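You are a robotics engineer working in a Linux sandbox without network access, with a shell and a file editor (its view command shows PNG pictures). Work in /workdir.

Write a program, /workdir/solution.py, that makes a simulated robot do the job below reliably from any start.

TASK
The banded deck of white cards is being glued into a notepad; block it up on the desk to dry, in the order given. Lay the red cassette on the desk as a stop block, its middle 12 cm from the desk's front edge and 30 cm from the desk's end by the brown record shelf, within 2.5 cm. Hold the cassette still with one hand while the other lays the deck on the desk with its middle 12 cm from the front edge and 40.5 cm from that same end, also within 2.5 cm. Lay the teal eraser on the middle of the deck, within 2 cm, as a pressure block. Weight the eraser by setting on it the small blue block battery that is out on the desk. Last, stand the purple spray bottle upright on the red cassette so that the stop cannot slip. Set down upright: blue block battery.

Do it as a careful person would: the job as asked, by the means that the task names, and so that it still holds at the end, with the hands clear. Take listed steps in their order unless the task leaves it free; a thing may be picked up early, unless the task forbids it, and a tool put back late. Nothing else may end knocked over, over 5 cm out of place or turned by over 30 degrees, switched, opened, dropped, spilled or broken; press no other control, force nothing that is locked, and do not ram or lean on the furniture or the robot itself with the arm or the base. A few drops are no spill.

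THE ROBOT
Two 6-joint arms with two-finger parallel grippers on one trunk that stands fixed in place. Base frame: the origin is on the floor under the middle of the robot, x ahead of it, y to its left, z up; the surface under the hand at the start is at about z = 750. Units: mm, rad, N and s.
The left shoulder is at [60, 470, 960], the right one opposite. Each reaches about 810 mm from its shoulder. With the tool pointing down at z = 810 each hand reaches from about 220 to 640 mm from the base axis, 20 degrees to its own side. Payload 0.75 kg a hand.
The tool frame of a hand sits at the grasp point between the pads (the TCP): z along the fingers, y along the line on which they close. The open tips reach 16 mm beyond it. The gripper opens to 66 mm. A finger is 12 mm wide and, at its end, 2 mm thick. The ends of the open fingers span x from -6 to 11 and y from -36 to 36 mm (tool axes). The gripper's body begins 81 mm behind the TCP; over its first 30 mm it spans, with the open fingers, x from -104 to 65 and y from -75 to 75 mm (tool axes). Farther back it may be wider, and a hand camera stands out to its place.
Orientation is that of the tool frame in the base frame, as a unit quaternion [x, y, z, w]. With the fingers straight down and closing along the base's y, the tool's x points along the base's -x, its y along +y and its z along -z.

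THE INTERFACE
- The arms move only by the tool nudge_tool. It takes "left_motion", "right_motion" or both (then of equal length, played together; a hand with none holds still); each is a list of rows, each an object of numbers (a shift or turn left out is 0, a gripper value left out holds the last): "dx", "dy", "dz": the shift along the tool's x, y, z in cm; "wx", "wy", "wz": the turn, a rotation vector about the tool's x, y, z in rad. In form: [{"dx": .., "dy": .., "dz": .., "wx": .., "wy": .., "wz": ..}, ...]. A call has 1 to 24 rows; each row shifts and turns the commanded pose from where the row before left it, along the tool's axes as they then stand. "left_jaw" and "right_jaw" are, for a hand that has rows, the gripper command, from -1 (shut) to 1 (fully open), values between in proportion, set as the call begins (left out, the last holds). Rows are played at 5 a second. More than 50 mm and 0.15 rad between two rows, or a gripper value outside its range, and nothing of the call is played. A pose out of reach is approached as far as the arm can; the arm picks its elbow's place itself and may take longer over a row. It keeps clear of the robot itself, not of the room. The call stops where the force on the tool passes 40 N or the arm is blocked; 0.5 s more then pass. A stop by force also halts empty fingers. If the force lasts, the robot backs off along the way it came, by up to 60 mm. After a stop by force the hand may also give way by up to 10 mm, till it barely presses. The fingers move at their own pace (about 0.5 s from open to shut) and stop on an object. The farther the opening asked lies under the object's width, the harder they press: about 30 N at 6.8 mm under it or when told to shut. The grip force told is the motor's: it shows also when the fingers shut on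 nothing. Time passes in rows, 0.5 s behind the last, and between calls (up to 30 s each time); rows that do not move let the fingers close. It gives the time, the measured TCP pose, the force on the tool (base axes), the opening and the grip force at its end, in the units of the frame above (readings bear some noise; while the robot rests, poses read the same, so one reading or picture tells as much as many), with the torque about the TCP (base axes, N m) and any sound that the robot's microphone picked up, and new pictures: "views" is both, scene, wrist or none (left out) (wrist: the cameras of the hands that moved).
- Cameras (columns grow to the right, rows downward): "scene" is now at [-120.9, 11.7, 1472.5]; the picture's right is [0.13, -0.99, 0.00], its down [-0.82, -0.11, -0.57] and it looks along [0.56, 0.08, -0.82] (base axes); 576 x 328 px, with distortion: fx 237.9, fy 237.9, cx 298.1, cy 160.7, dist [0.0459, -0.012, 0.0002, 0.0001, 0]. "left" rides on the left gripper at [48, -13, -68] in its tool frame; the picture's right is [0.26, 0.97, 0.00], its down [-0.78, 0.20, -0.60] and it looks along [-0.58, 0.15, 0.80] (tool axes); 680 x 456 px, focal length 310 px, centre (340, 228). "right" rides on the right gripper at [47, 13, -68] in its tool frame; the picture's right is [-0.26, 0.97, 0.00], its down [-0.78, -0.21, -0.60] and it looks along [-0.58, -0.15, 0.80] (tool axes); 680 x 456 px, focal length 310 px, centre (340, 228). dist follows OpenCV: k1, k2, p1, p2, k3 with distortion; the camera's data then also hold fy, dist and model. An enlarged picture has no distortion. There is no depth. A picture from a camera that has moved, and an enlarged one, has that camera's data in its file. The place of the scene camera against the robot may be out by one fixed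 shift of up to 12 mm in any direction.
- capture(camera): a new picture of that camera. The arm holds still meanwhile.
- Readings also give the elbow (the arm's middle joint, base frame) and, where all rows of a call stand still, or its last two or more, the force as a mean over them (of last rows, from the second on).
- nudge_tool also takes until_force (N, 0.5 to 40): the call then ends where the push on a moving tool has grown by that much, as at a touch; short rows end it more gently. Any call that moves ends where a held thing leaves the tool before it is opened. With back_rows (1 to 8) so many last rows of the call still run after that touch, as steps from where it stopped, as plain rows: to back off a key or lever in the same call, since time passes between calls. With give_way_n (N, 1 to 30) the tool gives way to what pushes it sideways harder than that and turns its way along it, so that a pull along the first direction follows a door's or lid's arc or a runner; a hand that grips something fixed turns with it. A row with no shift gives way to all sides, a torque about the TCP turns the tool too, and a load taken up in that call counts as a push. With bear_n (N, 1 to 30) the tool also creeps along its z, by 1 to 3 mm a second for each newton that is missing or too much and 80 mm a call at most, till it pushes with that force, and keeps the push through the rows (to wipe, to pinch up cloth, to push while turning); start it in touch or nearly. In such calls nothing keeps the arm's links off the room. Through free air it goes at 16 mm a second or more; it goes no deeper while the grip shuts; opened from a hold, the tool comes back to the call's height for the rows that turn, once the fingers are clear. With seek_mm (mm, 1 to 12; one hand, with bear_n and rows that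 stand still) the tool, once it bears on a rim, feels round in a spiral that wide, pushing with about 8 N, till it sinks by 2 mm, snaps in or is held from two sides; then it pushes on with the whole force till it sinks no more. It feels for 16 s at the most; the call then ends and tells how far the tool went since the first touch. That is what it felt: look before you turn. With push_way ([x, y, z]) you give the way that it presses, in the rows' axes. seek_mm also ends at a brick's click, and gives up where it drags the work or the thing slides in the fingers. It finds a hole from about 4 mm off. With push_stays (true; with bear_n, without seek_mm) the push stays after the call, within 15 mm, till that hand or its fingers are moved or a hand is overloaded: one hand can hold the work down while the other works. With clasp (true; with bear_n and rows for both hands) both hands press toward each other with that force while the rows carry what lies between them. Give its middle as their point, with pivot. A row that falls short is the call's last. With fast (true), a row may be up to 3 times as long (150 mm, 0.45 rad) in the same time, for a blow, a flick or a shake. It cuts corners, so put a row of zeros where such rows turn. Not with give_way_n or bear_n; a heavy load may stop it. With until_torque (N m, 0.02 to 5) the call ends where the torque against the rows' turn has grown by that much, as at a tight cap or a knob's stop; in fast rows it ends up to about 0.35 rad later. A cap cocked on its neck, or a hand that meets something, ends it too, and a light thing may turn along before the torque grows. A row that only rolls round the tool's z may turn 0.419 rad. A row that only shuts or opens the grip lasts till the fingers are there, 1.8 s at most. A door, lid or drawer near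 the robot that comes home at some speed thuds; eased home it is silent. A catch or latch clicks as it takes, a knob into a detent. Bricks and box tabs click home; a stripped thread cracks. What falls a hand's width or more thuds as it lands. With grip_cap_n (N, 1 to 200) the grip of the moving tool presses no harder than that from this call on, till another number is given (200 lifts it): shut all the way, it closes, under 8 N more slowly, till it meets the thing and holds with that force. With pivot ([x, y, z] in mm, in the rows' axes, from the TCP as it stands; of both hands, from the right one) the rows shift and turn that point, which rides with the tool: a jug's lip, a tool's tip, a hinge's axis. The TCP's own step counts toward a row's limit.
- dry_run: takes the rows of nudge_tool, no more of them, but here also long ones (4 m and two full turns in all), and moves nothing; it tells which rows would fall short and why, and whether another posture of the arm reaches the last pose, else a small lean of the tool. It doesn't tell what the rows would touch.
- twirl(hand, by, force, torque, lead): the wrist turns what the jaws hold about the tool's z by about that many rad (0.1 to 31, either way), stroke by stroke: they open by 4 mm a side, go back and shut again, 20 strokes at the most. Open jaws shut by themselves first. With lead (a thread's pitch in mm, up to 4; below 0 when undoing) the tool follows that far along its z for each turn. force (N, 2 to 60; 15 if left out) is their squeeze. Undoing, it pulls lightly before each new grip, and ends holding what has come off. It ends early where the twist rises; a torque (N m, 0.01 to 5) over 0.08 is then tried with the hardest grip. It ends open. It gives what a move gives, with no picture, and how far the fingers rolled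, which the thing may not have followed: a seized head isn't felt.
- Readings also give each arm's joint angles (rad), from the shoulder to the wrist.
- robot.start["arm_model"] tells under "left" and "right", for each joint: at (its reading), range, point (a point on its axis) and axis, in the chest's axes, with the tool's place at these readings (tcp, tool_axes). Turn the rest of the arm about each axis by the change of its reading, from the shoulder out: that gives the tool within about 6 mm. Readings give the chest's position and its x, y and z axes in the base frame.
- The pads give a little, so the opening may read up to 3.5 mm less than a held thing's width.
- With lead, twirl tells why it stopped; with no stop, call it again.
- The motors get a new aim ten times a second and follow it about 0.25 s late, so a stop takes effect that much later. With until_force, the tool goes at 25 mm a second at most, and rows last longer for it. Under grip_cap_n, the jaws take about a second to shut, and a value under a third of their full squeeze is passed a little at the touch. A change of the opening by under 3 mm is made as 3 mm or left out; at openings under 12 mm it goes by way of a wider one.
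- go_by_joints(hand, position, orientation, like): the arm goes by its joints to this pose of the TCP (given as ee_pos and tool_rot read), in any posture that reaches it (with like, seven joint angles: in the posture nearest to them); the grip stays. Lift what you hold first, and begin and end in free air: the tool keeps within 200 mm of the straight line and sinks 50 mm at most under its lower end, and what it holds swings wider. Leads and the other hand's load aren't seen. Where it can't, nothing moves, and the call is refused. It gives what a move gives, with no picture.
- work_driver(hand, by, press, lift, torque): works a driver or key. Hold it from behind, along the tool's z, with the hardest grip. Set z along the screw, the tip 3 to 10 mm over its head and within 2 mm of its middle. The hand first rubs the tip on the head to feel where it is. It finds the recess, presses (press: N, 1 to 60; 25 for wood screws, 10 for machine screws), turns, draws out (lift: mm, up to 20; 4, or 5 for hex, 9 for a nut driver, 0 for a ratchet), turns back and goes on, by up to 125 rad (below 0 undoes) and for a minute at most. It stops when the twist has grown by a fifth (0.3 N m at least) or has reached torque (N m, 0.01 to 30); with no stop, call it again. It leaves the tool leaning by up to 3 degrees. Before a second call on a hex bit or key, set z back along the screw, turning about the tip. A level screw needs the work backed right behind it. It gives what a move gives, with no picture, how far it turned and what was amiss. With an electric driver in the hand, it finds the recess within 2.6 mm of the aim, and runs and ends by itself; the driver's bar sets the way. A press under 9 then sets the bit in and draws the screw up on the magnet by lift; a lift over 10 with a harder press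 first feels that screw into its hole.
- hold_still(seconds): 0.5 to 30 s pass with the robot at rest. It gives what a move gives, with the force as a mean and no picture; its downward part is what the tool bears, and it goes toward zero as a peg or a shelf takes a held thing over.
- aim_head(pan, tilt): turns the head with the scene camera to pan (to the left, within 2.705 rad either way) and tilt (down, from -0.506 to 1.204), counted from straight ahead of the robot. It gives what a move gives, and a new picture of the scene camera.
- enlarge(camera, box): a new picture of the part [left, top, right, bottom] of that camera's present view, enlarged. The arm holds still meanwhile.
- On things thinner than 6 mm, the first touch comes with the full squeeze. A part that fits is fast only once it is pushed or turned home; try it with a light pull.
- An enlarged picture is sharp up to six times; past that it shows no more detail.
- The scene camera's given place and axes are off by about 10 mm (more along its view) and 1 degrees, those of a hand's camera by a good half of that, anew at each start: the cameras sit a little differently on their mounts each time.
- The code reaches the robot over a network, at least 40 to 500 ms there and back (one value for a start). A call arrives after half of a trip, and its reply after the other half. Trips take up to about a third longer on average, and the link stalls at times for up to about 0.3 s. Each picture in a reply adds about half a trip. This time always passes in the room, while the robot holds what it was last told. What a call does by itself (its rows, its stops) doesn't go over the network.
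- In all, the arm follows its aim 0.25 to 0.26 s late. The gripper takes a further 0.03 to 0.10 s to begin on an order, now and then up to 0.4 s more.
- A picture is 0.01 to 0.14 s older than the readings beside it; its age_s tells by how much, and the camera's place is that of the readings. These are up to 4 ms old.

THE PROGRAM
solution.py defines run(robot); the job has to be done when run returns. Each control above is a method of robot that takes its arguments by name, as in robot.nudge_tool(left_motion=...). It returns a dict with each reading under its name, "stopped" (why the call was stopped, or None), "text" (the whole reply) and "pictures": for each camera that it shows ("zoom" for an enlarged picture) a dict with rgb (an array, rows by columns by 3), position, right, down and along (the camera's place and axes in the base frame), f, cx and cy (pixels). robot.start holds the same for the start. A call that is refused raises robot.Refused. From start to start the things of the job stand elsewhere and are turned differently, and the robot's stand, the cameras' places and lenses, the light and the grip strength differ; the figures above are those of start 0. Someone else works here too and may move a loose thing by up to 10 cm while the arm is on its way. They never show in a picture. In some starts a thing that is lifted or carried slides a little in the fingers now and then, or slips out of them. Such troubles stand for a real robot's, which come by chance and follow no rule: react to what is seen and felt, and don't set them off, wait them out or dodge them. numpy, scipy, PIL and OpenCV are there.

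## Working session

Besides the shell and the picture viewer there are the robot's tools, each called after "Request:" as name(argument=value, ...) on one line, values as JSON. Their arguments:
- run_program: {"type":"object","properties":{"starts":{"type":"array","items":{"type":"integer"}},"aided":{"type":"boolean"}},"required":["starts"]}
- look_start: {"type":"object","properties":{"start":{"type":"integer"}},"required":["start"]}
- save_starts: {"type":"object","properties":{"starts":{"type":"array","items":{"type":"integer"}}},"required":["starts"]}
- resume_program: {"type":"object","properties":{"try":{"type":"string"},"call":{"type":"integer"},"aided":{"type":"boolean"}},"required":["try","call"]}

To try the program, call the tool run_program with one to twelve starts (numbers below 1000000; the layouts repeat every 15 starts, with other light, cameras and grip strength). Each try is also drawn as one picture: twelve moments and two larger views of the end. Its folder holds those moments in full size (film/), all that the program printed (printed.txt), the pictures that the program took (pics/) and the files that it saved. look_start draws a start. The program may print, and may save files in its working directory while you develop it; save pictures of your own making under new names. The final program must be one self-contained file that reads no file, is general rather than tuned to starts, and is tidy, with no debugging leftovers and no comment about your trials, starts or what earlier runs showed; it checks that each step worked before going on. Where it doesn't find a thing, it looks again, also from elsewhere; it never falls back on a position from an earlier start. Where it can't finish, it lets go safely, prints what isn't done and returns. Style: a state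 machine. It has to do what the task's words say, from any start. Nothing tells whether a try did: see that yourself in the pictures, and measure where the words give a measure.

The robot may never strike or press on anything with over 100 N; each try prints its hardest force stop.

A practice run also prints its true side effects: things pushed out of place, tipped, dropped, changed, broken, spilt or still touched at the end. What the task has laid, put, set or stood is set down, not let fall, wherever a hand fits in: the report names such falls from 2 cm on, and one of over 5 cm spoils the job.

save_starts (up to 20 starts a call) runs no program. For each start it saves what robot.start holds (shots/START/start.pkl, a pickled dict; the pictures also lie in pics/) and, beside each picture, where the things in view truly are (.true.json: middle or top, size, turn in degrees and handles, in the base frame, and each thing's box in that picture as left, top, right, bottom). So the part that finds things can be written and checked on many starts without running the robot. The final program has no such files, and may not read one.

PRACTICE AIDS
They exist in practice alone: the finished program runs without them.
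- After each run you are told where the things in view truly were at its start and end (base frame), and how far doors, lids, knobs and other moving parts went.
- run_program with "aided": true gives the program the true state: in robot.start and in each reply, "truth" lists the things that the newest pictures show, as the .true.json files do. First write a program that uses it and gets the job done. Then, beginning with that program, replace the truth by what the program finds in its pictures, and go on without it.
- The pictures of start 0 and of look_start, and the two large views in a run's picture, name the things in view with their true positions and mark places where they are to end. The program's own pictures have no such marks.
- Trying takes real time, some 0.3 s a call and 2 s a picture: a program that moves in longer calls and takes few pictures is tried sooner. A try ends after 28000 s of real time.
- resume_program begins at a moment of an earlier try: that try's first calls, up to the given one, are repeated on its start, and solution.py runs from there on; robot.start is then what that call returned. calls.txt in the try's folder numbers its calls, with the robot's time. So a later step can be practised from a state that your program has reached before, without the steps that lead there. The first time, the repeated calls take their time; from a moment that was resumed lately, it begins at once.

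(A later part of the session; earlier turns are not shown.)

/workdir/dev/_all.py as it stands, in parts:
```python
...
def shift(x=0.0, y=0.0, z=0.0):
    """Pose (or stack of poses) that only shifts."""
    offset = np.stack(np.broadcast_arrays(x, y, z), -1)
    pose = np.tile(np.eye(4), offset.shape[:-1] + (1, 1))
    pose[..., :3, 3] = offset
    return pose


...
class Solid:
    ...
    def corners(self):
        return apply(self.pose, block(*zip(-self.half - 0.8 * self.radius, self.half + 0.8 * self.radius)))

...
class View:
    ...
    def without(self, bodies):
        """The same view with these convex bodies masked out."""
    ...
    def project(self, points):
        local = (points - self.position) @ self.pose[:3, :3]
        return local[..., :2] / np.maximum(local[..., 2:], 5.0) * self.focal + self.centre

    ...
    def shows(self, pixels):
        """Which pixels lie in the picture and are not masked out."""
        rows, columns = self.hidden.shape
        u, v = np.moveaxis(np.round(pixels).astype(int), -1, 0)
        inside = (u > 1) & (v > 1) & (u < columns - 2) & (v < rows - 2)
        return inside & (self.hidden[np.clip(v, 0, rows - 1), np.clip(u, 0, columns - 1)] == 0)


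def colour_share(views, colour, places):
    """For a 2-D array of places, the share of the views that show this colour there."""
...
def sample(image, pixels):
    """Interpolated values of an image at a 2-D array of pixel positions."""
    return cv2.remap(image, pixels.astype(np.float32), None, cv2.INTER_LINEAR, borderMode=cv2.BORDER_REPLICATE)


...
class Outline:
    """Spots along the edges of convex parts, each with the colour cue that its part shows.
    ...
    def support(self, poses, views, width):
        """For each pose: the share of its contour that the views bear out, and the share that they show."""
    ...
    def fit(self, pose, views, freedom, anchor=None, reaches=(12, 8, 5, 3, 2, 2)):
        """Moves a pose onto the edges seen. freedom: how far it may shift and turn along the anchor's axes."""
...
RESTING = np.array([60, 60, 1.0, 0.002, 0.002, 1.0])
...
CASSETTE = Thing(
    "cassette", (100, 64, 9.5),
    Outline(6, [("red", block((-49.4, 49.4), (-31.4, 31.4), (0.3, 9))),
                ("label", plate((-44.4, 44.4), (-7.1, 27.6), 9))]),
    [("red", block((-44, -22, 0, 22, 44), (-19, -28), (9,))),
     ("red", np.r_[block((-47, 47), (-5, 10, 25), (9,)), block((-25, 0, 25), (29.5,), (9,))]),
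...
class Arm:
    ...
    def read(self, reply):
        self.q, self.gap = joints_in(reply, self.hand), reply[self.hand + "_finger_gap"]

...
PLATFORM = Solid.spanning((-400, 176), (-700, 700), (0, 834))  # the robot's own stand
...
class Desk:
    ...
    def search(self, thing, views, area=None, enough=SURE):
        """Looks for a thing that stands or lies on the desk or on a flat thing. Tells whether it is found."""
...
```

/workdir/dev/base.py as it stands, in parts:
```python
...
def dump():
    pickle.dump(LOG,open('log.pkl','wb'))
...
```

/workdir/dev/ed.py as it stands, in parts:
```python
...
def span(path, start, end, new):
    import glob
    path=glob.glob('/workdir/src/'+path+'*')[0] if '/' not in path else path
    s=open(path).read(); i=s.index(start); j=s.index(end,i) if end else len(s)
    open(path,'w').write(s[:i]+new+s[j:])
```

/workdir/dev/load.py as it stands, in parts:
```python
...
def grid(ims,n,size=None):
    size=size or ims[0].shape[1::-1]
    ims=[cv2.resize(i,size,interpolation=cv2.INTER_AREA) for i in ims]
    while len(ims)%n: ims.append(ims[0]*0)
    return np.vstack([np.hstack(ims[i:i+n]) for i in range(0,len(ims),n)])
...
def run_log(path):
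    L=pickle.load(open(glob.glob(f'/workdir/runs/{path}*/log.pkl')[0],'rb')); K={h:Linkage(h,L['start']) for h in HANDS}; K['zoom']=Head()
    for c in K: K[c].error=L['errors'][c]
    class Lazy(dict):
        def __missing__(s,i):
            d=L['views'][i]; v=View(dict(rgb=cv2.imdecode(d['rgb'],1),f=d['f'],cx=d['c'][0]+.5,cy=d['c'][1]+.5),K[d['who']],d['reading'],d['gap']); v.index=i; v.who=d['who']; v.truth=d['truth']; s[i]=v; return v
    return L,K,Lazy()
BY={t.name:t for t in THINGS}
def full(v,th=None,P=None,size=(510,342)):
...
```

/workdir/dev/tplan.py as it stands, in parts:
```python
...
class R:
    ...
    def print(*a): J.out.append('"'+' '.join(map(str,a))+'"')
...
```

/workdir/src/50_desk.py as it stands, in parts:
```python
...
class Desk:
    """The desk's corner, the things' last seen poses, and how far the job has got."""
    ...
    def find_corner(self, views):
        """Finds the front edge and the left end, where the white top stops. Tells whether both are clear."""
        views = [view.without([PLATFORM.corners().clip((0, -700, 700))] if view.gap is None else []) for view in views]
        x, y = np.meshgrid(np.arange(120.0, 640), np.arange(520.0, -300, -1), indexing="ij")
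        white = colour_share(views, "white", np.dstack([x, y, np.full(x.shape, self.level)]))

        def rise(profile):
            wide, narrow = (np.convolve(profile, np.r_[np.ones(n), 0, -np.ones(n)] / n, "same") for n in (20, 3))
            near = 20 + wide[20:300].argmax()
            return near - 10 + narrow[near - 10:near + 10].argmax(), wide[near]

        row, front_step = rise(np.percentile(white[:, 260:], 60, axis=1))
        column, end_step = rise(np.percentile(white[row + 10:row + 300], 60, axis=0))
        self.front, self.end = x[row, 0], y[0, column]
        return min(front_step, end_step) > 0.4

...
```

View /workdir/view/w.png

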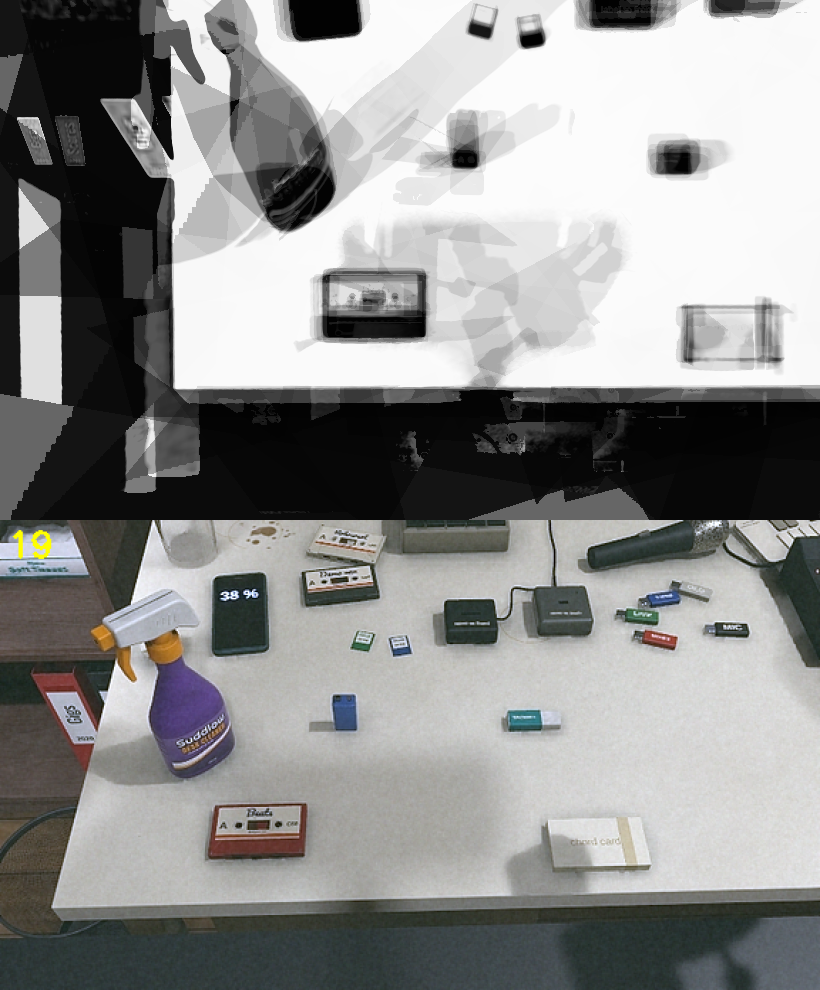

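```bash
cd /workdir; cat > /tmp/e.py <<'E'
exec(open('/workdir/dev/ed.py').read())
span('50','        def rise(profile):','        row, front_step', '''        def rise(profile):
            """Where a profile changes from dark to white for good, and by how much."""
            near = 20 + np.cumsum(0.5 - profile)[20:300].argmax()
            slope = np.convolve(profile, np.r_[1, 1, 1, 0, -1, -1, -1], "same")
            step = np.median(profile[near:near + 80]) - np.median(profile[max(near - 80, 0):near])
            return near - 15 + slope[near - 15:near + 15].argmax(), step

''')
E
cat dev/ed.py; python3 /tmp/e.py; sed -n 44,66p src/50_desk.py
cat > /tmp/c.py <<'E'
exec(open('/workdir/dev/load.py').read())
for p in sorted(glob.glob('/workdir/runs/00[5-9]_start*/log.pkl')):
    name=p.split('/')[-2]
    try: L,K,V=run_log(name+'/')
    except Exception as e:
        try:
            L,K,V=run_log(name)
        except Exception as e: print(name,'skip',e); continue
    n=[i for i,v in enumerate(L['views']) if v['who']=='zoom'][1]
    views=[V[i] for i in range(n+1)]
    out=[]
    for lv in (748,750,752.5):
        d=Desk(); d.level=lv; ok=d.find_corner(views); out.append((bool(ok),d.front,d.end))
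    print(name,out)
E
sed -i "s#glob.glob(f'/workdir/runs/{path}\*/log.pkl')\[0\]#(glob.glob(f'/workdir/runs/{path}/log.pkl') or glob.glob(f'/workdir/runs/{path}*/log.pkl'))[0]#" dev/load.py; python3 /tmp/c.py
```

```text
def sub(path, old, new, count=1):
    import glob
    path=glob.glob('/workdir/src/'+path+'*')[0] if '/' not in path else path
    s=open(path).read()
    assert s.count(old)>=1, (path, old[:70])
    open(path,'w').write(s.replace(old,new,count))
def span(path, start, end, new):
    import glob
    path=glob.glob('/workdir/src/'+path+'*')[0] if '/' not in path else path
    s=open(path).read(); i=s.index(start); j=s.index(end,i) if end else len(s)
    open(path,'w').write(s[:i]+new+s[j:])
    # -- seeing

    def find_corner(self, views):
        """Finds the front edge and the left end, where the white top stops. Tells whether both are clear."""
        views = [view.without([PLATFORM.corners().clip((0, -700, 700))] if view.gap is None else []) for view in views]
        x, y = np.meshgrid(np.arange(120.0, 640), np.arange(520.0, -300, -1), indexing="ij")
        white = colour_share(views, "white", np.dstack([x, y, np.full(x.shape, self.level)]))

        def rise(profile):
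            """Where a profile changes from dark to white for good, and by how much."""
            near = 20 + np.cumsum(0.5 - profile)[20:300].argmax()
            slope = np.convolve(profile, np.r_[1, 1, 1, 0, -1, -1, -1], "same")
            step = np.median(profile[near:near + 80]) - np.median(profile[max(near - 80, 0):near])
            return near - 15 + slope[near - 15:near + 15].argmax(), step

        row, front_step = rise(np.percentile(white[:, 260:], 60, axis=1))
        column, end_step = rise(np.percentile(white[row + 10:row + 300], 60, axis=0))
        self.front, self.end = x[row, 0], y[0, column]
        return min(front_step, end_step) > 0.4

    def find_level(self, views):
        """Takes the height of the top from the flat things that lie on it."""
        heights = []
006_start3 [(True, np.float64(240.0), np.float64(349.0)), (True, np.float64(239.0), np.float64(348.0)), (True, np.float64(251.0), np.float64(347.0))]
007_start13 [(True, np.float64(201.0), np.float64(348.0)), (True, np.float64(202.0), np.float64(348.0)), (True, np.float64(202.0), np.float64(346.0))]
007_start3 [(True, np.float64(250.0), np.float64(350.0)), (True, np.float64(251.0), np.float64(349.0)), (True, np.float64(253.0), np.float64(348.0))]
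007_start7 [(True, np.float64(299.0), np.float64(401.0)), (True, np.float64(300.0), np.float64(399.0)), (True, np.float64(299.0), np.float64(398.0))]
008_start12 [(True, np.float64(260.0), np.float64(354.0)), (True, np.float64(262.0), np.float64(353.0)), (True, np.float64(264.0), np.float64(351.0))]
008_start13 [(True, np.float64(221.0), np.float64(345.0)), (True, np.float64(220.0), np.float64(344.0)), (True, np.float64(219.0), np.float64(343.0))]
008_start5 [(True, np.float64(245.0), np.float64(398.0)), (True, np.float64(246.0), np.float64(396.0)), (True, np.float64(230.0), np.float64(395.0))]
008_start7 [(True, np.float64(298.0), np.float64(401.0)), (True, np.float64(299.0), np.float64(401.0)), (True, np.float64(300.0), np.float64(400.0))]
009_start12 [(True, np.float64(249.0), np.float64(353.0)), (True, np.float64(251.0), np.float64(352.0)), (True, np.float64(252.0), np.float64(351.0))]
009_start15 [(True, np.float64(206.0), np.float64(348.0)), (True, np.float64(207.0), np.float64(347.0)), (True, np.float64(209.0), np.float64(346.0))]
009_start17 [(True, np.float64(301.0), np.float64(300.0)), (True, np.float64(302.0), np.float64(300.0)), (True, np.float64(303.0), np.float64(299.0))]
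009_start18 [(True, np.float64(250.0), np.float64(350.0)), (True, np.float64(251.0), np.float64(349.0)), (True, np.float64(252.0), np.float64(348.0))]
009_start5 [(True, np.float64(244.0), np.float64(401.0)), (True, np.float64(245.0), np.float64(400.0)), (True, np.float64(247.0), np.float64(399.0))]
009_start7 [(True, np.float64(297.0), np.float64(402.0)), (True, np.float64(298.0), np.float64(400.0)), (True, np.float64(299.0), np.float64(399.0))]
```

```bash
cd /workdir; awk '$1>=255 && $1<=372' runs/009_start12/dbg.txt | grep -v "  gap\|find" | cut -c1-190
```

```text
 260.3 #102   travel right (250.0 -450.0 1080.0 y-151.4 t0.0) err [-2.4  1.9  3.3] q [ 0.08 -0.58  2.02  0.1   1.7  -0.37] gap 66.0
 268.6 #105   travel left (371.6 115.0 857.4 y-91.4 t40.0) err [3.3 1.9 3.7] q [0.61 0.37 1.94 1.08 0.65 1.4 ] gap 66.0
 268.6 #106   view 35 zoom
 268.6 #106 watch 35 deck 0.86/1.00 eras 0.86/1.00 batt 0.81/1.00 bott 0.85/0.83 cass 0.84/1.00 
 269.8 #107   view 36 left
 269.8 #107 refit cassette [36] True (369.9 52.6 749.7 y-91.7 t0.0) true(370.0 51.0 750 y-92 t0) sup 0.89 shown 1.00
 272.1 #108   glide left (371.5 108.3 791.9 y-91.7 t40.0) err [ 1.7 -0.3  0.9] [0.2 0.3 0.1] dq [ -3.   1.  -2.   9.   2. -10.] F [-7.7, 5.8, 6.9] gap 66.0
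 273.1 #109   view 37 left
 273.1 #109 refit cassette [37] True (369.8 52.4 750.2 y-91.7 t0.0) true(370.0 51.0 750 y-92 t0) sup 0.88 shown 0.80
 273.1 #109 refit cassette [36, 37] True (369.9 52.5 749.9 y-91.7 t0.0) true(370.0 51.0 750 y-92 t0) sup 0.93 shown 1.81
 276.4 #111   glide left (370.9 89.0 779.2 y-91.7 t40.0) err [ 1.2  1.6 -0.1] [ 0.3  0.2 -0.1] dq [ -4.  -1.   6.  14.  -2. -15.] F [-7.0, 8.0, 7.0] gap 29.9
 278.1 #112   glide left (370.9 89.0 772.2 y-91.7 t40.0) err [ 1.9 -1.8  1.4] [ 0.2  0.  -0. ] dq [ 2.  0. -8. -7. -3. 12.] F [-9.0, 7.2, 7.6] gap 30.1
 280.3 #113   view 38 left
 280.3 #113   pressed left (374.6 84.9 773.1 y-91.6 t40.6) F [-4.2, 5.0, 9.0] gap 30.1
 280.3 #113 refit cassette [38] True (372.7 48.8 750.1 y-91.6 t0.0) true(373.0 47.0 750 y-92 t0) sup 0.87 shown 0.65
 280.3 #113 APPROACH
 280.3 #113 PLAN deck right (324.4 -139.3 768.7 y89.9 t0.0) -> (371.0 -61.5 768.7 y90.0 t0.0) grip 0 
 288.4 #116   travel right (324.4 -104.3 853.7 y89.9 t0.0) err [ 6.7 -3.7  2.5] q [0.88 0.46 1.62 0.11 1.08 2.51] gap 66.0
 288.4 #117   view 39 zoom
 288.4 #117 watch 39 deck 0.85/0.82 eras 0.13/0.14 batt 0.80/1.00 bott 0.84/0.85 cass 0.47/0.73 
 289.6 #118   view 40 right
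 289.6 #118 refit deck [40] True (325.8 -136.6 750.3 y-89.6 t0.0) true(324.0 -136.0 750 y-90 t0) sup 0.66 shown 1.00
 291.9 #119   glide right (325.9 -139.9 798.6 y90.4 t0.0) err [ 1.7  2.  -0.2] [-0.2  0.2  0.2] dq [-0.  4. -7.  0. -2.  2.] F [1.3, 2.4, 6.6] gap 66.0
 292.9 #120   view 41 right
 292.9 #120 refit deck [41] True (325.6 -137.8 749.1 y-89.8 t0.0) true(324.0 -136.0 750 y-90 t0) sup 0.52 shown 0.84
 292.9 #120 refit deck [40, 41] True (325.7 -137.6 749.1 y-89.7 t0.0) true(324.0 -136.0 750 y-90 t0) sup 0.60 shown 1.84
 292.9 #120 GRASP
 295.9 #121   glide right (336.9 -140.9 786.2 y90.3 t13.2) err [ 0.8  0.9 -0.3] [-0.3  0.2  0. ] dq [ 1.  1. -1. -1. -5.  1.] F [-11.9, -9.1, 2.9] gap 66.0
 297.5 #122   glide right (334.2 -140.9 774.6 y90.3 t13.2) err [ 0.4 -1.   0.7] [0.  0.1 0.2] dq [-3. -3.  3.  1. -0.  0.] F [2.5, 1.3, 6.2] gap 66.0
 299.1 #123   glide right (324.2 -140.9 774.6 y90.3 t13.2) err [-1.2 -2.7 -2.2] [ 0.2 -0.2  0.1] dq [-2.  1.  9.  1. -5. -3.] F [12.3, 8.9, -4.9] gap 66.0
 300.5 #124   glide right (324.2 -140.9 774.6 y90.3 t13.2) err [-1.8  0.3 -0.9] [ 0.2 -0.   0. ] dq [ 3.  1.  3.  3. -2.  1.] F [-3.0, -3.8, -6.5] gap 66.0
 303.3 #125   glide right (319.8 -141.0 767.5 y90.3 t0.0) err [-2.6 -0.2 -2.2] [ 0.4 -0.5 -0. ] dq [ 5.  6. -2. -1.  7.  6.] F [9.5, 10.4, -6.4] gap 66.0
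 304.7 #126   glide right (319.8 -141.0 767.5 y90.3 t0.0) err [-1.7  0.6 -2. ] [-0.2  0.2 -0.2] dq [  4.   1.   7.  -0. -13.   1.] F [9.5, 12.0, -7.8] gap 66.0
 306.2 #127   glide right (319.8 -141.0 767.5 y90.3 t0.0) err [ 0.2 -1.1  0.5] [-0.1  0.2 -0. ] dq [-2. -5.  7. -0. -6. -2.] F [0.6, 0.9, -9.9] gap 66.0
 309.6 #129   glide right (319.7 -142.6 790.0 y90.2 t0.2) err [-0.3 -0.9 -0.3] [ 0.  -0.2  0.2] dq [ 0. -0.  2. -2.  1.  5.] F [-0.6, -0.3, -9.7] gap 57.0
 310.6 #130   view 42 right
 310.6 #130 load deck [-1.6  0.  -1.1 -0.   0.   0. ] (319.3 -138.6 770.2 y-90.0 t0.3) true(317.0 -137.0 771 y-90 t1) gap 57.0
 310.6 #130 refit cassette [42] False (372.7 48.8 750.1 y-91.6 t0.0) true(374.0 45.0 750 y-92 t0) sup 0.00 shown 0.00
 310.6 #131   view 43 zoom
 310.6 #131 watch 43 eras 0.00/0.00 batt 0.80/1.00 bott 0.84/0.85 cass 0.75/0.73 
 313.6 #132   travel right (371.0 -63.2 789.8 y90.0 t0.0) err [1.  1.7 3.6] q [0.88 0.75 1.32 0.11 1.09 2.5 ] gap 57.0
 314.6 #133   view 44 right
 314.6 #133 load deck [-1.6  0.  -1.1 -0.   0.   0. ] (372.0 -56.5 774.0 y-90.2 t0.2) true(370.0 -56.0 775 y-91 t0) gap 57.0
 314.6 #133 refit cassette [44] False (372.7 48.8 750.1 y-91.6 t0.0) true(374.0 45.0 750 y-92 t0) sup 0.00 shown 0.00
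 314.6 #134   view 45 zoom
 314.6 #134 watch 45 eras 0.88/1.00 batt 0.74/0.74 bott 0.84/0.85 cass 0.17/0.56 DOUBT cassette
 314.6 #134 SAID CARRY: the cassette is not where it was laid
 314.6 #134 RECOVER
 314.6 #134 PUT_BACK
 320.1 #136   travel right (521.0 -112.9 789.8 y89.8 t0.0) err [ 0.3 -0.3  4.5] q [0.62 1.02 0.78 0.1  1.35 2.24] gap 57.0
 324.3 #137   view 46 right
 324.3 #137   pressed right (522.3 -112.9 767.2 y90.1 t0.9) F [-5.7, -5.6, 10.2] gap 57.0
 327.9 #139   glide right (521.9 -112.8 795.5 y90.4 t0.9) err [-1.2 -1.  -9.1] [ 0.5 -0.4  0.1] dq [-0. 16. -1. -0. -4.  2.] F [-0.4, -0.2, -7.9] gap 66.0
 331.2 #141   glide right (520.7 -113.6 838.2 y90.3 t0.4) err [-1.1  0.5 -1. ] [-0.2  0.1 -0.1] dq [  2.  -8.  19.  -0. -15.   0.] F [0.7, -0.1, -8.7] gap 66.0
 334.6 #142   glide left (375.0 117.4 827.0 y-91.6 t40.6) err [ -4.2   2.2 -11.3] [-0.7 -0.9 -0.3] dq [  3.  20.   7.   4.  -7. -10.] F [9.5, -8.7, -10.0] gap 29.9
 336.0 #144   view 47 zoom
 336.0 #144 watch 47 eras 0.86/1.00 batt 0.79/1.00 bott 0.84/0.88 cass 0.64/1.00 deck 0.75/0.78 DOUBT cassette deck
 343.1 #146   travel right (250.0 -450.0 1080.0 y-151.4 t0.0) err [-3.6  3.8  7.3] q [ 0.09 -0.58  2.01  0.1   1.71 -0.37] gap 66.0
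 350.1 #148   travel left (200.0 420.0 1100.0 y151.4 t0.0) err [-3.1  3.3 -1.8] q [ 0.34 -0.71  2.04  0.03  1.8  -0.1 ] gap 66.0
 350.1 #149   view 48 zoom
 350.1 #149 watch 48 eras 0.86/1.00 batt 0.81/1.00 bott 0.83/1.00 cass 0.83/1.00 deck 0.86/1.00 DOUBT cassette deck
 350.1 #149 SEEK cassette
 356.2 #151   view 49 left
 361.8 #153   view 50 left
 366.3 #155   view 51 left
 366.3 #155 search cassette [49, 50, 51] True (370.2 50.4 750.7 y-91.6 t0.0) true(369.0 49.0 750 y-92 t0) sup 0.89 shown 2.94
 366.3 #155 SEEK deck
```

```bash
cd /workdir; grep -n "corner\|calibrated" runs/008_start*/dbg.txt runs/006*/dbg.txt; grep -A4 "calibrated" runs/008_start13/dbg.txt; cat > /tmp/c.py <<'E'
exec(open('/workdir/dev/load.py').read())
L,K,V=run_log('009_start12')
ims=[]
P=[f for f in L['fits'] if f[1]=='cassette' and 38 in f[2]][0][3]
for i in (39,43,45,44):
    v=V[i]
    ims.append(full(v,CASSETTE,P,size=(760,440)))
cv2.imwrite('/workdir/view/w.png',grid(ims,2)[...,::-1])
E
rm -f view/w.png; python3 /tmp/c.py
```

```text
runs/008_start12/dbg.txt:35: 126.0 #45 calibrated 16 [104, 233, 127] 9.0s
runs/008_start12/dbg.txt:39: 126.0 #45 corner True 262.0 353.0 750.0 true [245.0, 350.0]
runs/008_start12/dbg.txt:52: 126.0 #45 corner True 261.0 354.0 748.2 true [245.0, 350.0]
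runs/008_start13/dbg.txt:57: 167.2 #60 calibrated 18 [139, 527, 282] 8.4s
runs/008_start13/dbg.txt:61: 167.2 #60 corner True 203.0 345.0 750.0 true [195.0, 350.0]
runs/008_start13/dbg.txt:74: 167.2 #60 corner True 201.0 347.0 746.8 true [195.0, 350.0]
runs/008_start5/dbg.txt:37: 139.3 #50 calibrated 18 [158, 333, 179] 7.7s
runs/008_start5/dbg.txt:41: 139.3 #50 corner True 246.0 396.0 750.0 true [245.0, 400.0]
runs/008_start5/dbg.txt:54: 139.3 #50 corner True 246.0 397.0 748.6 true [245.0, 400.0]
runs/008_start7/dbg.txt:37: 129.1 #47 calibrated 18 [195, 481, 272] 8.5s
runs/008_start7/dbg.txt:41: 129.1 #47 corner True 299.0 401.0 750.0 true [295.0, 400.0]
runs/008_start7/dbg.txt:54: 129.1 #47 corner True 299.0 401.0 749.4 true [295.0, 400.0]
runs/006_start3/dbg.txt:37: 136.9 #47 calibrated 18 [255, 462, 297] 8.3s
runs/006_start3/dbg.txt:41: 136.9 #47 corner True 239.0 348.0 750.0 true [245.0, 350.0]
runs/006_start3/dbg.txt:54: 136.9 #47 corner True 252.0 345.0 754.0 true [245.0, 350.0]
 167.2 #60 calibrated 18 [139, 527, 282] 8.4s
 167.2 #60     [ 7.3 -0.7 16.9 -1.2  0.5  0.2]
 167.2 #60     [-2.5 -0.1 -0.4  6.6  0.5 -0.1  0.4  0.3  2.  -5.7 -2.4  0.3 -0.9 -0.6]
 167.2 #60     [-0.1 -0.6  0.9  0.4 -1.2 -3.2  0.6 -0.2 -6.1  4.  -0.9  0.2 -0.5 -0.3]
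 167.2 #60 corner True 203.0 345.0 750.0 true [195.0, 350.0]
```

View /workdir/view/w.png

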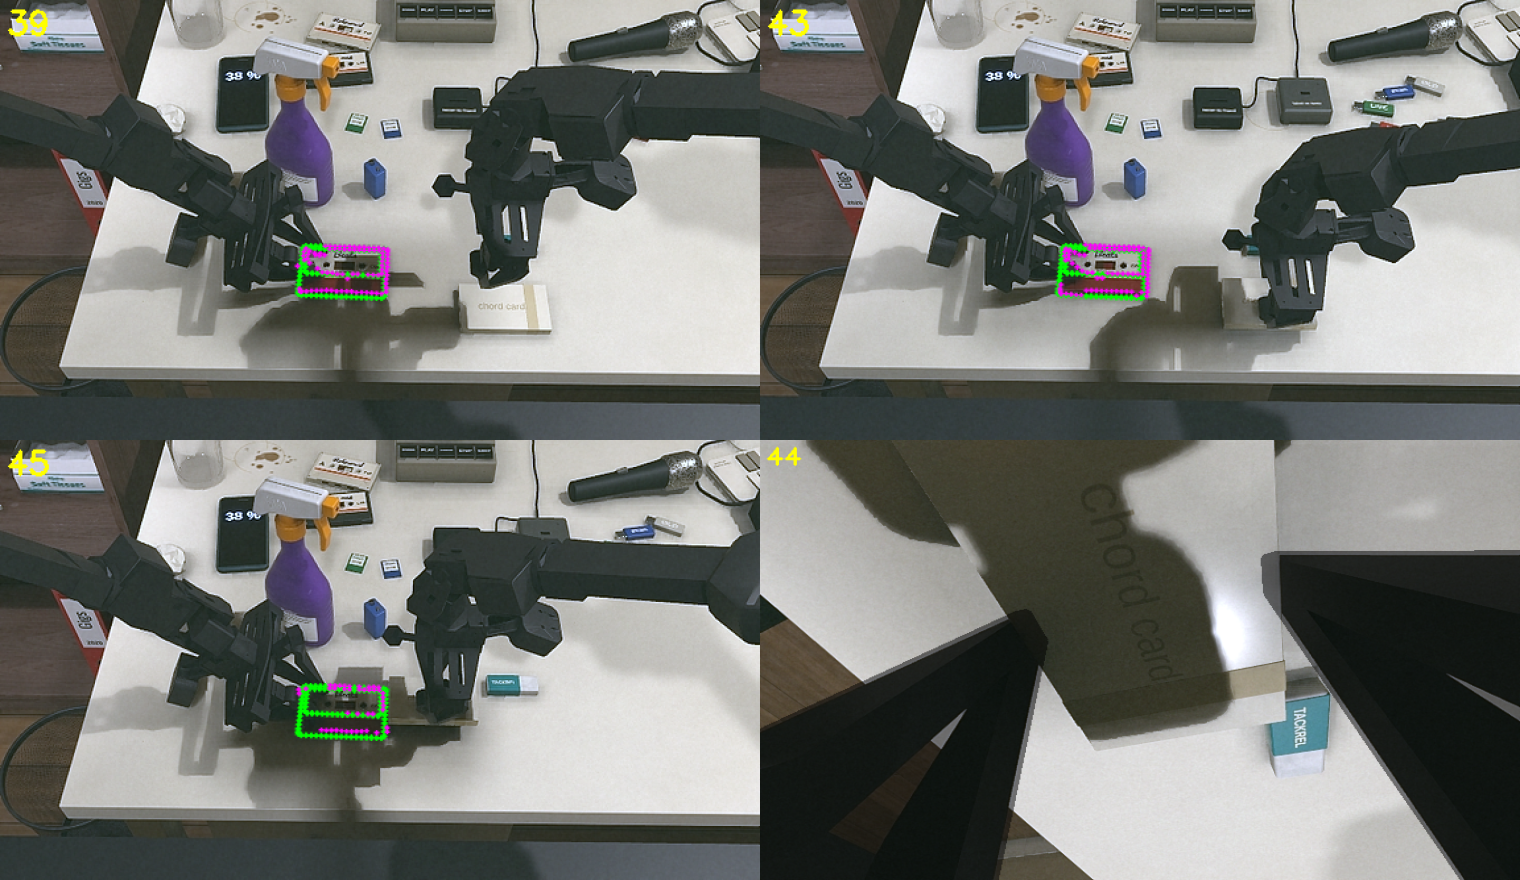

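```bash
cd /workdir; cat > /tmp/c.py <<'E'
exec(open('/workdir/dev/load.py').read())
ims=[]
for name in ('008_start13','008_start12','008_start5','006_start3','009_start15','009_start5'):
    L,K,V=run_log(name)
    z=[i for i,v in enumerate(L['views']) if v['who']=='zoom']; print(name,z[:4])
    n=[i for i in z if i>10][0]
    views=[V[i] for i in range(n+1)]
    views=[view.without([PLATFORM.corners().clip((0, -700, 700))] if view.gap is None else []) for view in views]
    x, y = np.meshgrid(np.arange(120.0, 400), np.arange(520.0, -300, -1), indexing="ij")
    white = colour_share(views, "white", np.dstack([x, y, np.full(x.shape, 750.)]))
    a=cv2.cvtColor((white*255).astype(np.uint8),cv2.COLOR_GRAY2RGB)
    prof=np.percentile(white[:, 260:], 60, axis=1)
    for i,p in enumerate(prof): cv2.circle(a,(int(p*150),i),1,(255,0,0),-1)
    f=[v for v in L['views'][0]['truth']]
    d=Desk(); d.find_corner(views); print(d.front,d.end)
    cv2.line(a,(700,int(d.front-120)),(819,int(d.front-120)),(0,200,0),1)
    ims.append(a[::-1].copy())
cv2.imwrite('/workdir/view/w.png',grid(ims,2)[...,::-1])
E
rm -f view/w.png; python3 /tmp/c.py
```

```text
008_start13 [0, 1, 18, 19]
203.0 345.0
008_start12 [0, 15, 16, 23]
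262.0 353.0
008_start5 [0, 17, 18, 26]
246.0 396.0
006_start3 [0, 17, 18, 26]
239.0 348.0
009_start15 [0, 19, 20, 28]
207.0 347.0
009_start5 [0, 19, 20, 28]
245.0 400.0
```

View /workdir/view/w.png

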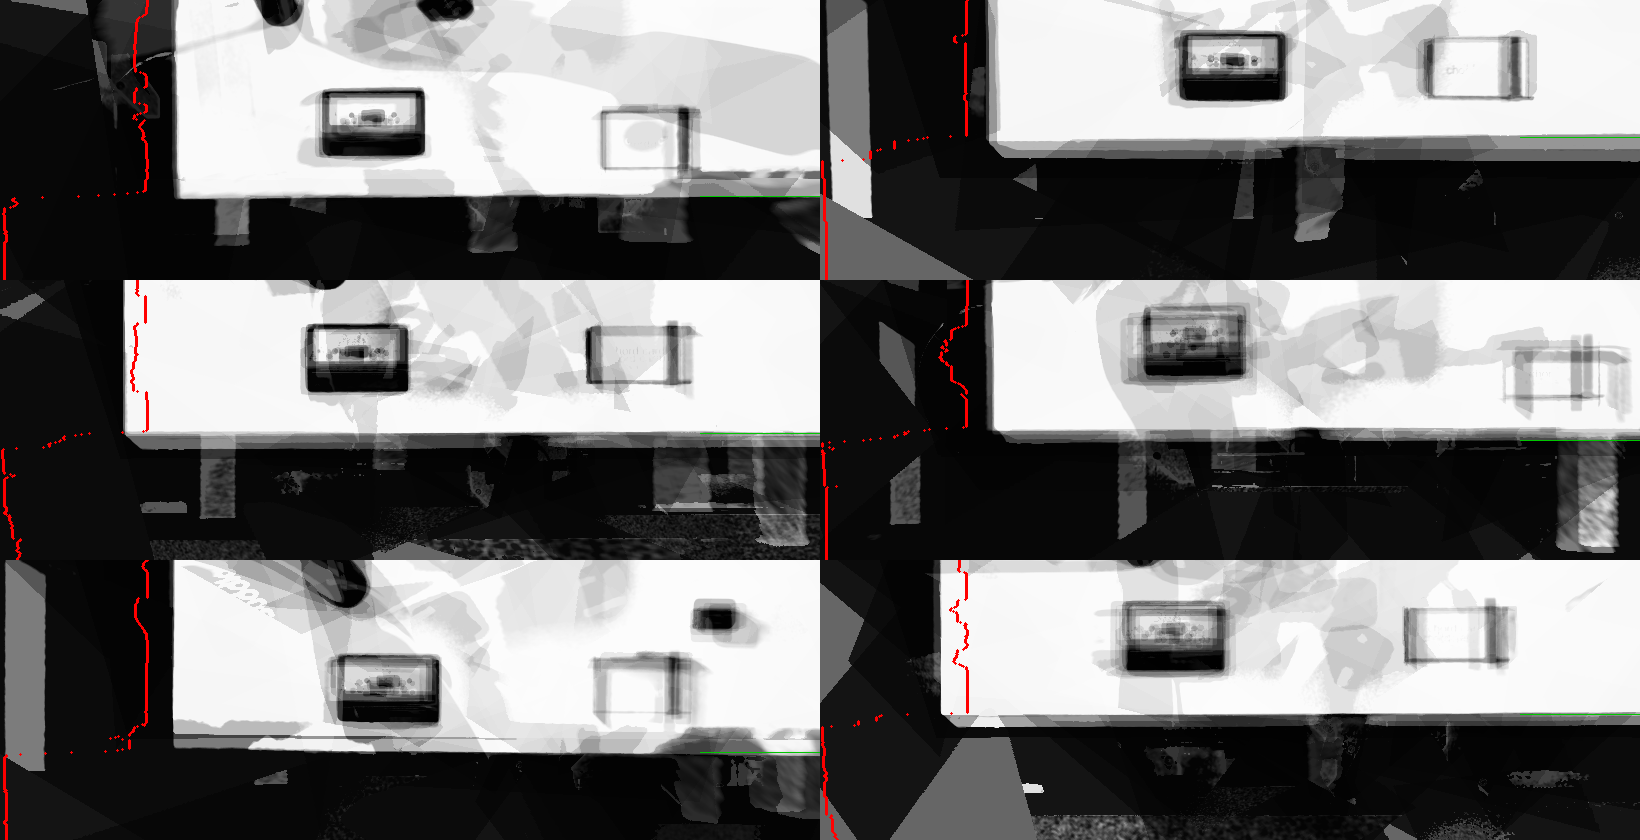

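```bash
cd /workdir; cat > /tmp/c.py <<'E'
exec(open('/workdir/dev/load.py').read())
import re
for p in sorted(glob.glob('/workdir/runs/00[6-9]_start*/log.pkl')):
    name=p.split('/')[-2]
    L,K,V=run_log(name)
    z=[i for i,v in enumerate(L['views']) if v['who']=='zoom']
    n=[i for i in z if i>10][0]
    views=[V[i] for i in range(n+1)]
    txt=open(p.replace('log.pkl','dbg.txt')).read()
    tf,te=map(float,re.search(r'corner .* true \[(\S+), (\S+)\]',txt).groups())
    offs=[]
    for m in re.finditer(r'refit (cassette|deck) \S+ True \((\S+) (\S+) \S+ .*true\((\S+) (\S+)',txt):
        offs.append([float(m[2])-float(m[4]),float(m[3])-float(m[5])])
    off=np.median(offs,0)
    views=[view.without([PLATFORM.corners().clip((0, -700, 700))] if view.gap is None else []) for view in views]
    x, y = np.meshgrid(np.arange(120.0, 640), np.arange(520.0, -300, -1), indexing="ij")
    white = colour_share(views, "white", np.dstack([x, y, np.full(x.shape, L['desk'][2])]))
    def rise(profile,k):
        near=20+np.cumsum(0.5-profile)[20:300].argmax()
        pl=np.median(profile[near:near+80])
        return near-20+np.cumsum(k*pl-profile[near-20:near+40]).argmax()
    out=[]
    for k in (.5,.65,.75,.85):
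        row=rise(np.percentile(white[:, 340:700], 60, axis=1),k)
        col=rise(np.percentile(white[row+10:row+230], 60, axis=0),k)
        out.append('%5.1f %5.1f |'%(x[row,0]-tf-off[0], y[0,col]-te-off[1]))
    d=Desk(); d.level=L['desk'][2]; d.find_corner(views)
    print('%-12s'%name,off.round(1),'lvl %.1f'%d.level,*out,'cur %.1f %.1f'%(d.front-tf-off[0],d.end-te-off[1]))
E
python3 /tmp/c.py
```

```text
006_start3   [ 0.8 -2.8] lvl 754.0  -5.8  -2.2 |   5.2  -2.2 |   6.2  -3.2 |   7.2  -3.2 | cur 6.2 -2.2
007_start13  [ 0.2 -0.6] lvl 748.0   5.8  -1.4 |   6.8  -1.4 |   7.8  -2.4 |  24.8  -3.4 | cur 5.8 -1.4
007_start3   [ 1.6 -1.7] lvl 752.5   5.4  -1.3 |   6.4  -1.3 |   6.4  -3.3 |   6.4  -5.3 | cur 6.4 -0.3
007_start7   [ 0.1 -0.1] lvl 748.7   3.9   1.1 |   3.9   0.1 |   3.9   0.1 |   4.9   0.1 | cur 3.9 0.1
008_start12  [ 9.4 -1.1] lvl 748.2   1.6   4.1 |   3.6  -1.9 |   3.6  -1.9 |   6.6  -2.9 | cur 6.6 5.1
008_start13  [ 1.1 -2.8] lvl 746.8   3.9  -0.2 |   4.9  -1.2 |   4.9  -1.2 |   5.9  -1.2 | cur 4.9 -1.2
008_start5   [-3.2 -2.8] lvl 748.6   2.2  -0.2 |   3.2  -0.2 |   3.2  -0.2 |   3.2  -0.2 | cur 4.2 -0.2
008_start7   [-0.2 -0.6] lvl 749.4   3.2   2.6 |   3.2   1.6 |   4.2   1.6 |   4.2   1.6 | cur 4.2 1.6
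009_start12  [0.4 1.3] lvl 750.4   2.6   1.7 |   4.6   0.7 |   4.6   0.7 |   5.6   0.7 | cur 5.6 0.7
009_start15  [ 6.8 -2.8] lvl 750.9   5.2  -0.2 |   5.2  -0.2 |   6.2  -0.2 |   8.2  -1.2 | cur 5.2 -1.2
009_start17  [ 2.3 -0.2] lvl 751.1   3.7   0.2 |   4.7   0.2 |   4.7   0.2 |   5.7  -0.8 | cur 4.7 0.2
009_start18  [ 1.5 -1.5] lvl 751.7   4.5   0.5 |   4.5  -0.5 |   5.5  -0.5 |   5.5  -1.5 | cur 5.5 -0.5
009_start5   [-3.5 -0.9] lvl 751.8   3.5   0.9 |   4.5   0.9 |   4.5  -0.1 |   4.5  -1.1 | cur 4.5 -0.1
009_start7   [-1.6  1.3] lvl 748.2   3.6   0.7 |   4.6  -0.3 |   4.6  -0.3 |   4.6  -5.3 | cur 3.6 0.7
```

```bash
cd /workdir; cat > /tmp/e.py <<'E'
exec(open('/workdir/dev/ed.py').read())
span('50','        def rise(profile):','        self.front, self.end = x[row', '''        def rise(profile):
            """Where a profile turns white for good, and by how much. The shaded rim below the top doesn't count."""
            near = 20 + np.cumsum(0.5 - profile)[20:300].argmax()
            outside, inside = np.median(profile[max(near - 80, 0):near]), np.median(profile[near:near + 80])
            return near - 20 + np.cumsum(0.65 * inside - profile[near - 20:near + 40]).argmax(), inside - outside

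        row, front_step = rise(np.percentile(white[:, 340:700], 60, axis=1))
        column, end_step = rise(np.percentile(white[row + 10:row + 230], 60, axis=0))
''')
E
python3 /tmp/e.py
cat > /tmp/sup.py <<'E'
# support statistics at true poses and at false ones, for variants of the cue normalisation
exec(open('/workdir/dev/load.py').read())
def mk(floor,power):
    def profiles(self, view, spot, places, outward, offsets):
        pixels = view.project(places[:, None] + offsets[..., None] * outward[:, None])
        colours = np.concatenate([sample(view.balanced, pixels[i:i + 30000]) for i in range(0, len(pixels), 30000)])
        light = np.clip(colours.max((1,2)), floor, 1.0)[:, None]**power
        return np.einsum("nkc,nc->nk", colours, self.cues[spot]) / self.steps[spot, None]/light, view.shows(pixels)
    return profiles
VAR=[(1,1),(.5,1),(.3,1),(.2,1)]
rng=np.random.default_rng(0)
R={}
for p in sorted(glob.glob('/workdir/runs/00[89]_start*/log.pkl')):
    name=p.split('/')[-2]
    L,K,V=run_log(name)
    for what,n,idx,P,ok in L['fits']:
        if not ok or what!='refit' or len(idx)!=1: continue
        th=BY[n]
        cand=[idx[0]]+[j for j in (idx[0]-1,) if L['views'][j]['who']=='zoom' and L['views'][j]['truth'].get(n)==L['views'][idx[0]]['truth'].get(n)]
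        for j in cand:
            v=V[j]; a=rng.uniform(0,6.28); r=rng.uniform(25,100)
            F=shift(r*np.cos(a),r*np.sin(a))@P
            for var in VAR:
                Outline.profiles=mk(*var)
                t,sh=th.outline.support(th.outline.fit(P,[v],RESTING)[None],[v],1.5)
                f,sh2=th.outline.support(th.outline.fit(F,[v],RESTING)[None],[v],1.5)
                R.setdefault((n,v.who=='zoom',var),[]).append((t[0],f[0],sh[0],name,j))
pickle.dump(R,open('/tmp/R.pkl','wb'))
for k in sorted(R):
    a=np.array([r[:3] for r in R[k]])
    print(k,len(a),'true',np.percentile(a[:,0],[0,3,10,50]).round(2),'false',np.percentile(a[:,1],[50,90,97,100]).round(2))
E
time python3 /tmp/sup.py
```

```text
('battery', False, (0.2, 1)) 23 true [0.73 0.75 0.79 0.85] false [0.03 0.18 0.21 0.24]
('battery', False, (0.3, 1)) 23 true [0.73 0.75 0.79 0.85] false [0.03 0.18 0.21 0.24]
('battery', False, (0.5, 1)) 23 true [0.73 0.75 0.79 0.85] false [0.03 0.18 0.21 0.24]
('battery', False, (1, 1)) 23 true [0.72 0.73 0.75 0.85] false [0.03 0.17 0.2  0.25]
('battery', True, (0.2, 1)) 13 true [0.46 0.5  0.57 0.76] false [0.11 0.24 0.31 0.34]
('battery', True, (0.3, 1)) 13 true [0.46 0.5  0.57 0.76] false [0.11 0.24 0.31 0.34]
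('battery', True, (0.5, 1)) 13 true [0.45 0.49 0.57 0.76] false [0.11 0.24 0.28 0.29]
('battery', True, (1, 1)) 13 true [0.41 0.46 0.54 0.75] false [0.08 0.24 0.26 0.26]
('bottle', False, (0.2, 1)) 2 true [0.53 0.53 0.53 0.55] false [0.11 0.15 0.16 0.16]
('bottle', False, (0.3, 1)) 2 true [0.53 0.53 0.53 0.55] false [0.11 0.15 0.16 0.16]
('bottle', False, (0.5, 1)) 2 true [0.52 0.53 0.53 0.55] false [0.11 0.15 0.16 0.16]
('bottle', False, (1, 1)) 2 true [0.48 0.48 0.48 0.5 ] false [0.12 0.17 0.18 0.18]
('bottle', True, (0.2, 1)) 2 true [0.75 0.75 0.75 0.76] false [0.12 0.2  0.21 0.22]
('bottle', True, (0.3, 1)) 2 true [0.75 0.75 0.75 0.76] false [0.11 0.19 0.2  0.21]
('bottle', True, (0.5, 1)) 2 true [0.75 0.75 0.75 0.76] false [0.12 0.2  0.21 0.22]
('bottle', True, (1, 1)) 2 true [0.74 0.74 0.75 0.75] false [0.09 0.16 0.17 0.17]
('cassette', False, (0.2, 1)) 80 true [0.22 0.44 0.62 0.88] false [0.11 0.3  0.39 0.67]
('cassette', False, (0.3, 1)) 80 true [0.22 0.44 0.62 0.88] false [0.11 0.3  0.39 0.67]
('cassette', False, (0.5, 1)) 80 true [0.22 0.44 0.62 0.88] false [0.11 0.3  0.39 0.67]
('cassette', False, (1, 1)) 80 true [0.21 0.39 0.59 0.86] false [0.11 0.29 0.39 0.64]
('cassette', True, (0.2, 1)) 38 true [0.62 0.7  0.71 0.87] false [0.08 0.18 0.23 0.28]
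('cassette', True, (0.3, 1)) 38 true [0.62 0.69 0.7  0.87] false [0.08 0.18 0.22 0.28]
('cassette', True, (0.5, 1)) 38 true [0.61 0.67 0.7  0.87] false [0.08 0.16 0.22 0.28]
('cassette', True, (1, 1)) 38 true [0.51 0.56 0.62 0.84] false [0.07 0.14 0.18 0.27]
('deck', False, (0.2, 1)) 38 true [0.35 0.48 0.52 0.67] false [0.21 0.38 0.42 0.58]
('deck', False, (0.3, 1)) 38 true [0.35 0.48 0.52 0.67] false [0.2  0.38 0.42 0.58]
('deck', False, (0.5, 1)) 38 true [0.34 0.48 0.52 0.67] false [0.2  0.38 0.42 0.58]
('deck', False, (1, 1)) 38 true [0.32 0.47 0.52 0.67] false [0.17 0.38 0.48 0.58]
('deck', True, (0.2, 1)) 14 true [0.61 0.64 0.69 0.84] false [0.28 0.39 0.41 0.41]
('deck', True, (0.3, 1)) 14 true [0.61 0.64 0.68 0.84] false [0.28 0.39 0.41 0.41]
('deck', True, (0.5, 1)) 14 true [0.61 0.63 0.68 0.84] false [0.27 0.38 0.4  0.41]
('deck', True, (1, 1)) 14 true [0.58 0.61 0.67 0.84] false [0.25 0.34 0.37 0.39]
('eraser', False, (0.2, 1)) 28 true [0.24 0.3  0.48 0.67] false [0.14 0.26 0.33 0.49]
('eraser', False, (0.3, 1)) 28 true [0.24 0.3  0.48 0.67] false [0.14 0.26 0.33 0.48]
('eraser', False, (0.5, 1)) 28 true [0.23 0.3  0.47 0.67] false [0.14 0.27 0.3  0.33]
('eraser', False, (1, 1)) 28 true [0.16 0.27 0.45 0.66] false [0.13 0.25 0.31 0.36]
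('eraser', True, (0.2, 1)) 11 true [0.69 0.71 0.74 0.85] false [0.1  0.3  0.34 0.36]
('eraser', True, (0.3, 1)) 11 true [0.69 0.71 0.74 0.85] false [0.1  0.3  0.34 0.36]
('eraser', True, (0.5, 1)) 11 true [0.69 0.71 0.74 0.85] false [0.1 0.3 0.3 0.3]
('eraser', True, (1, 1)) 11 true [0.69 0.71 0.74 0.85] false [0.11 0.22 0.26 0.28]
real	0m21.036s
user	0m20.549s
sys	0m0.663s
```

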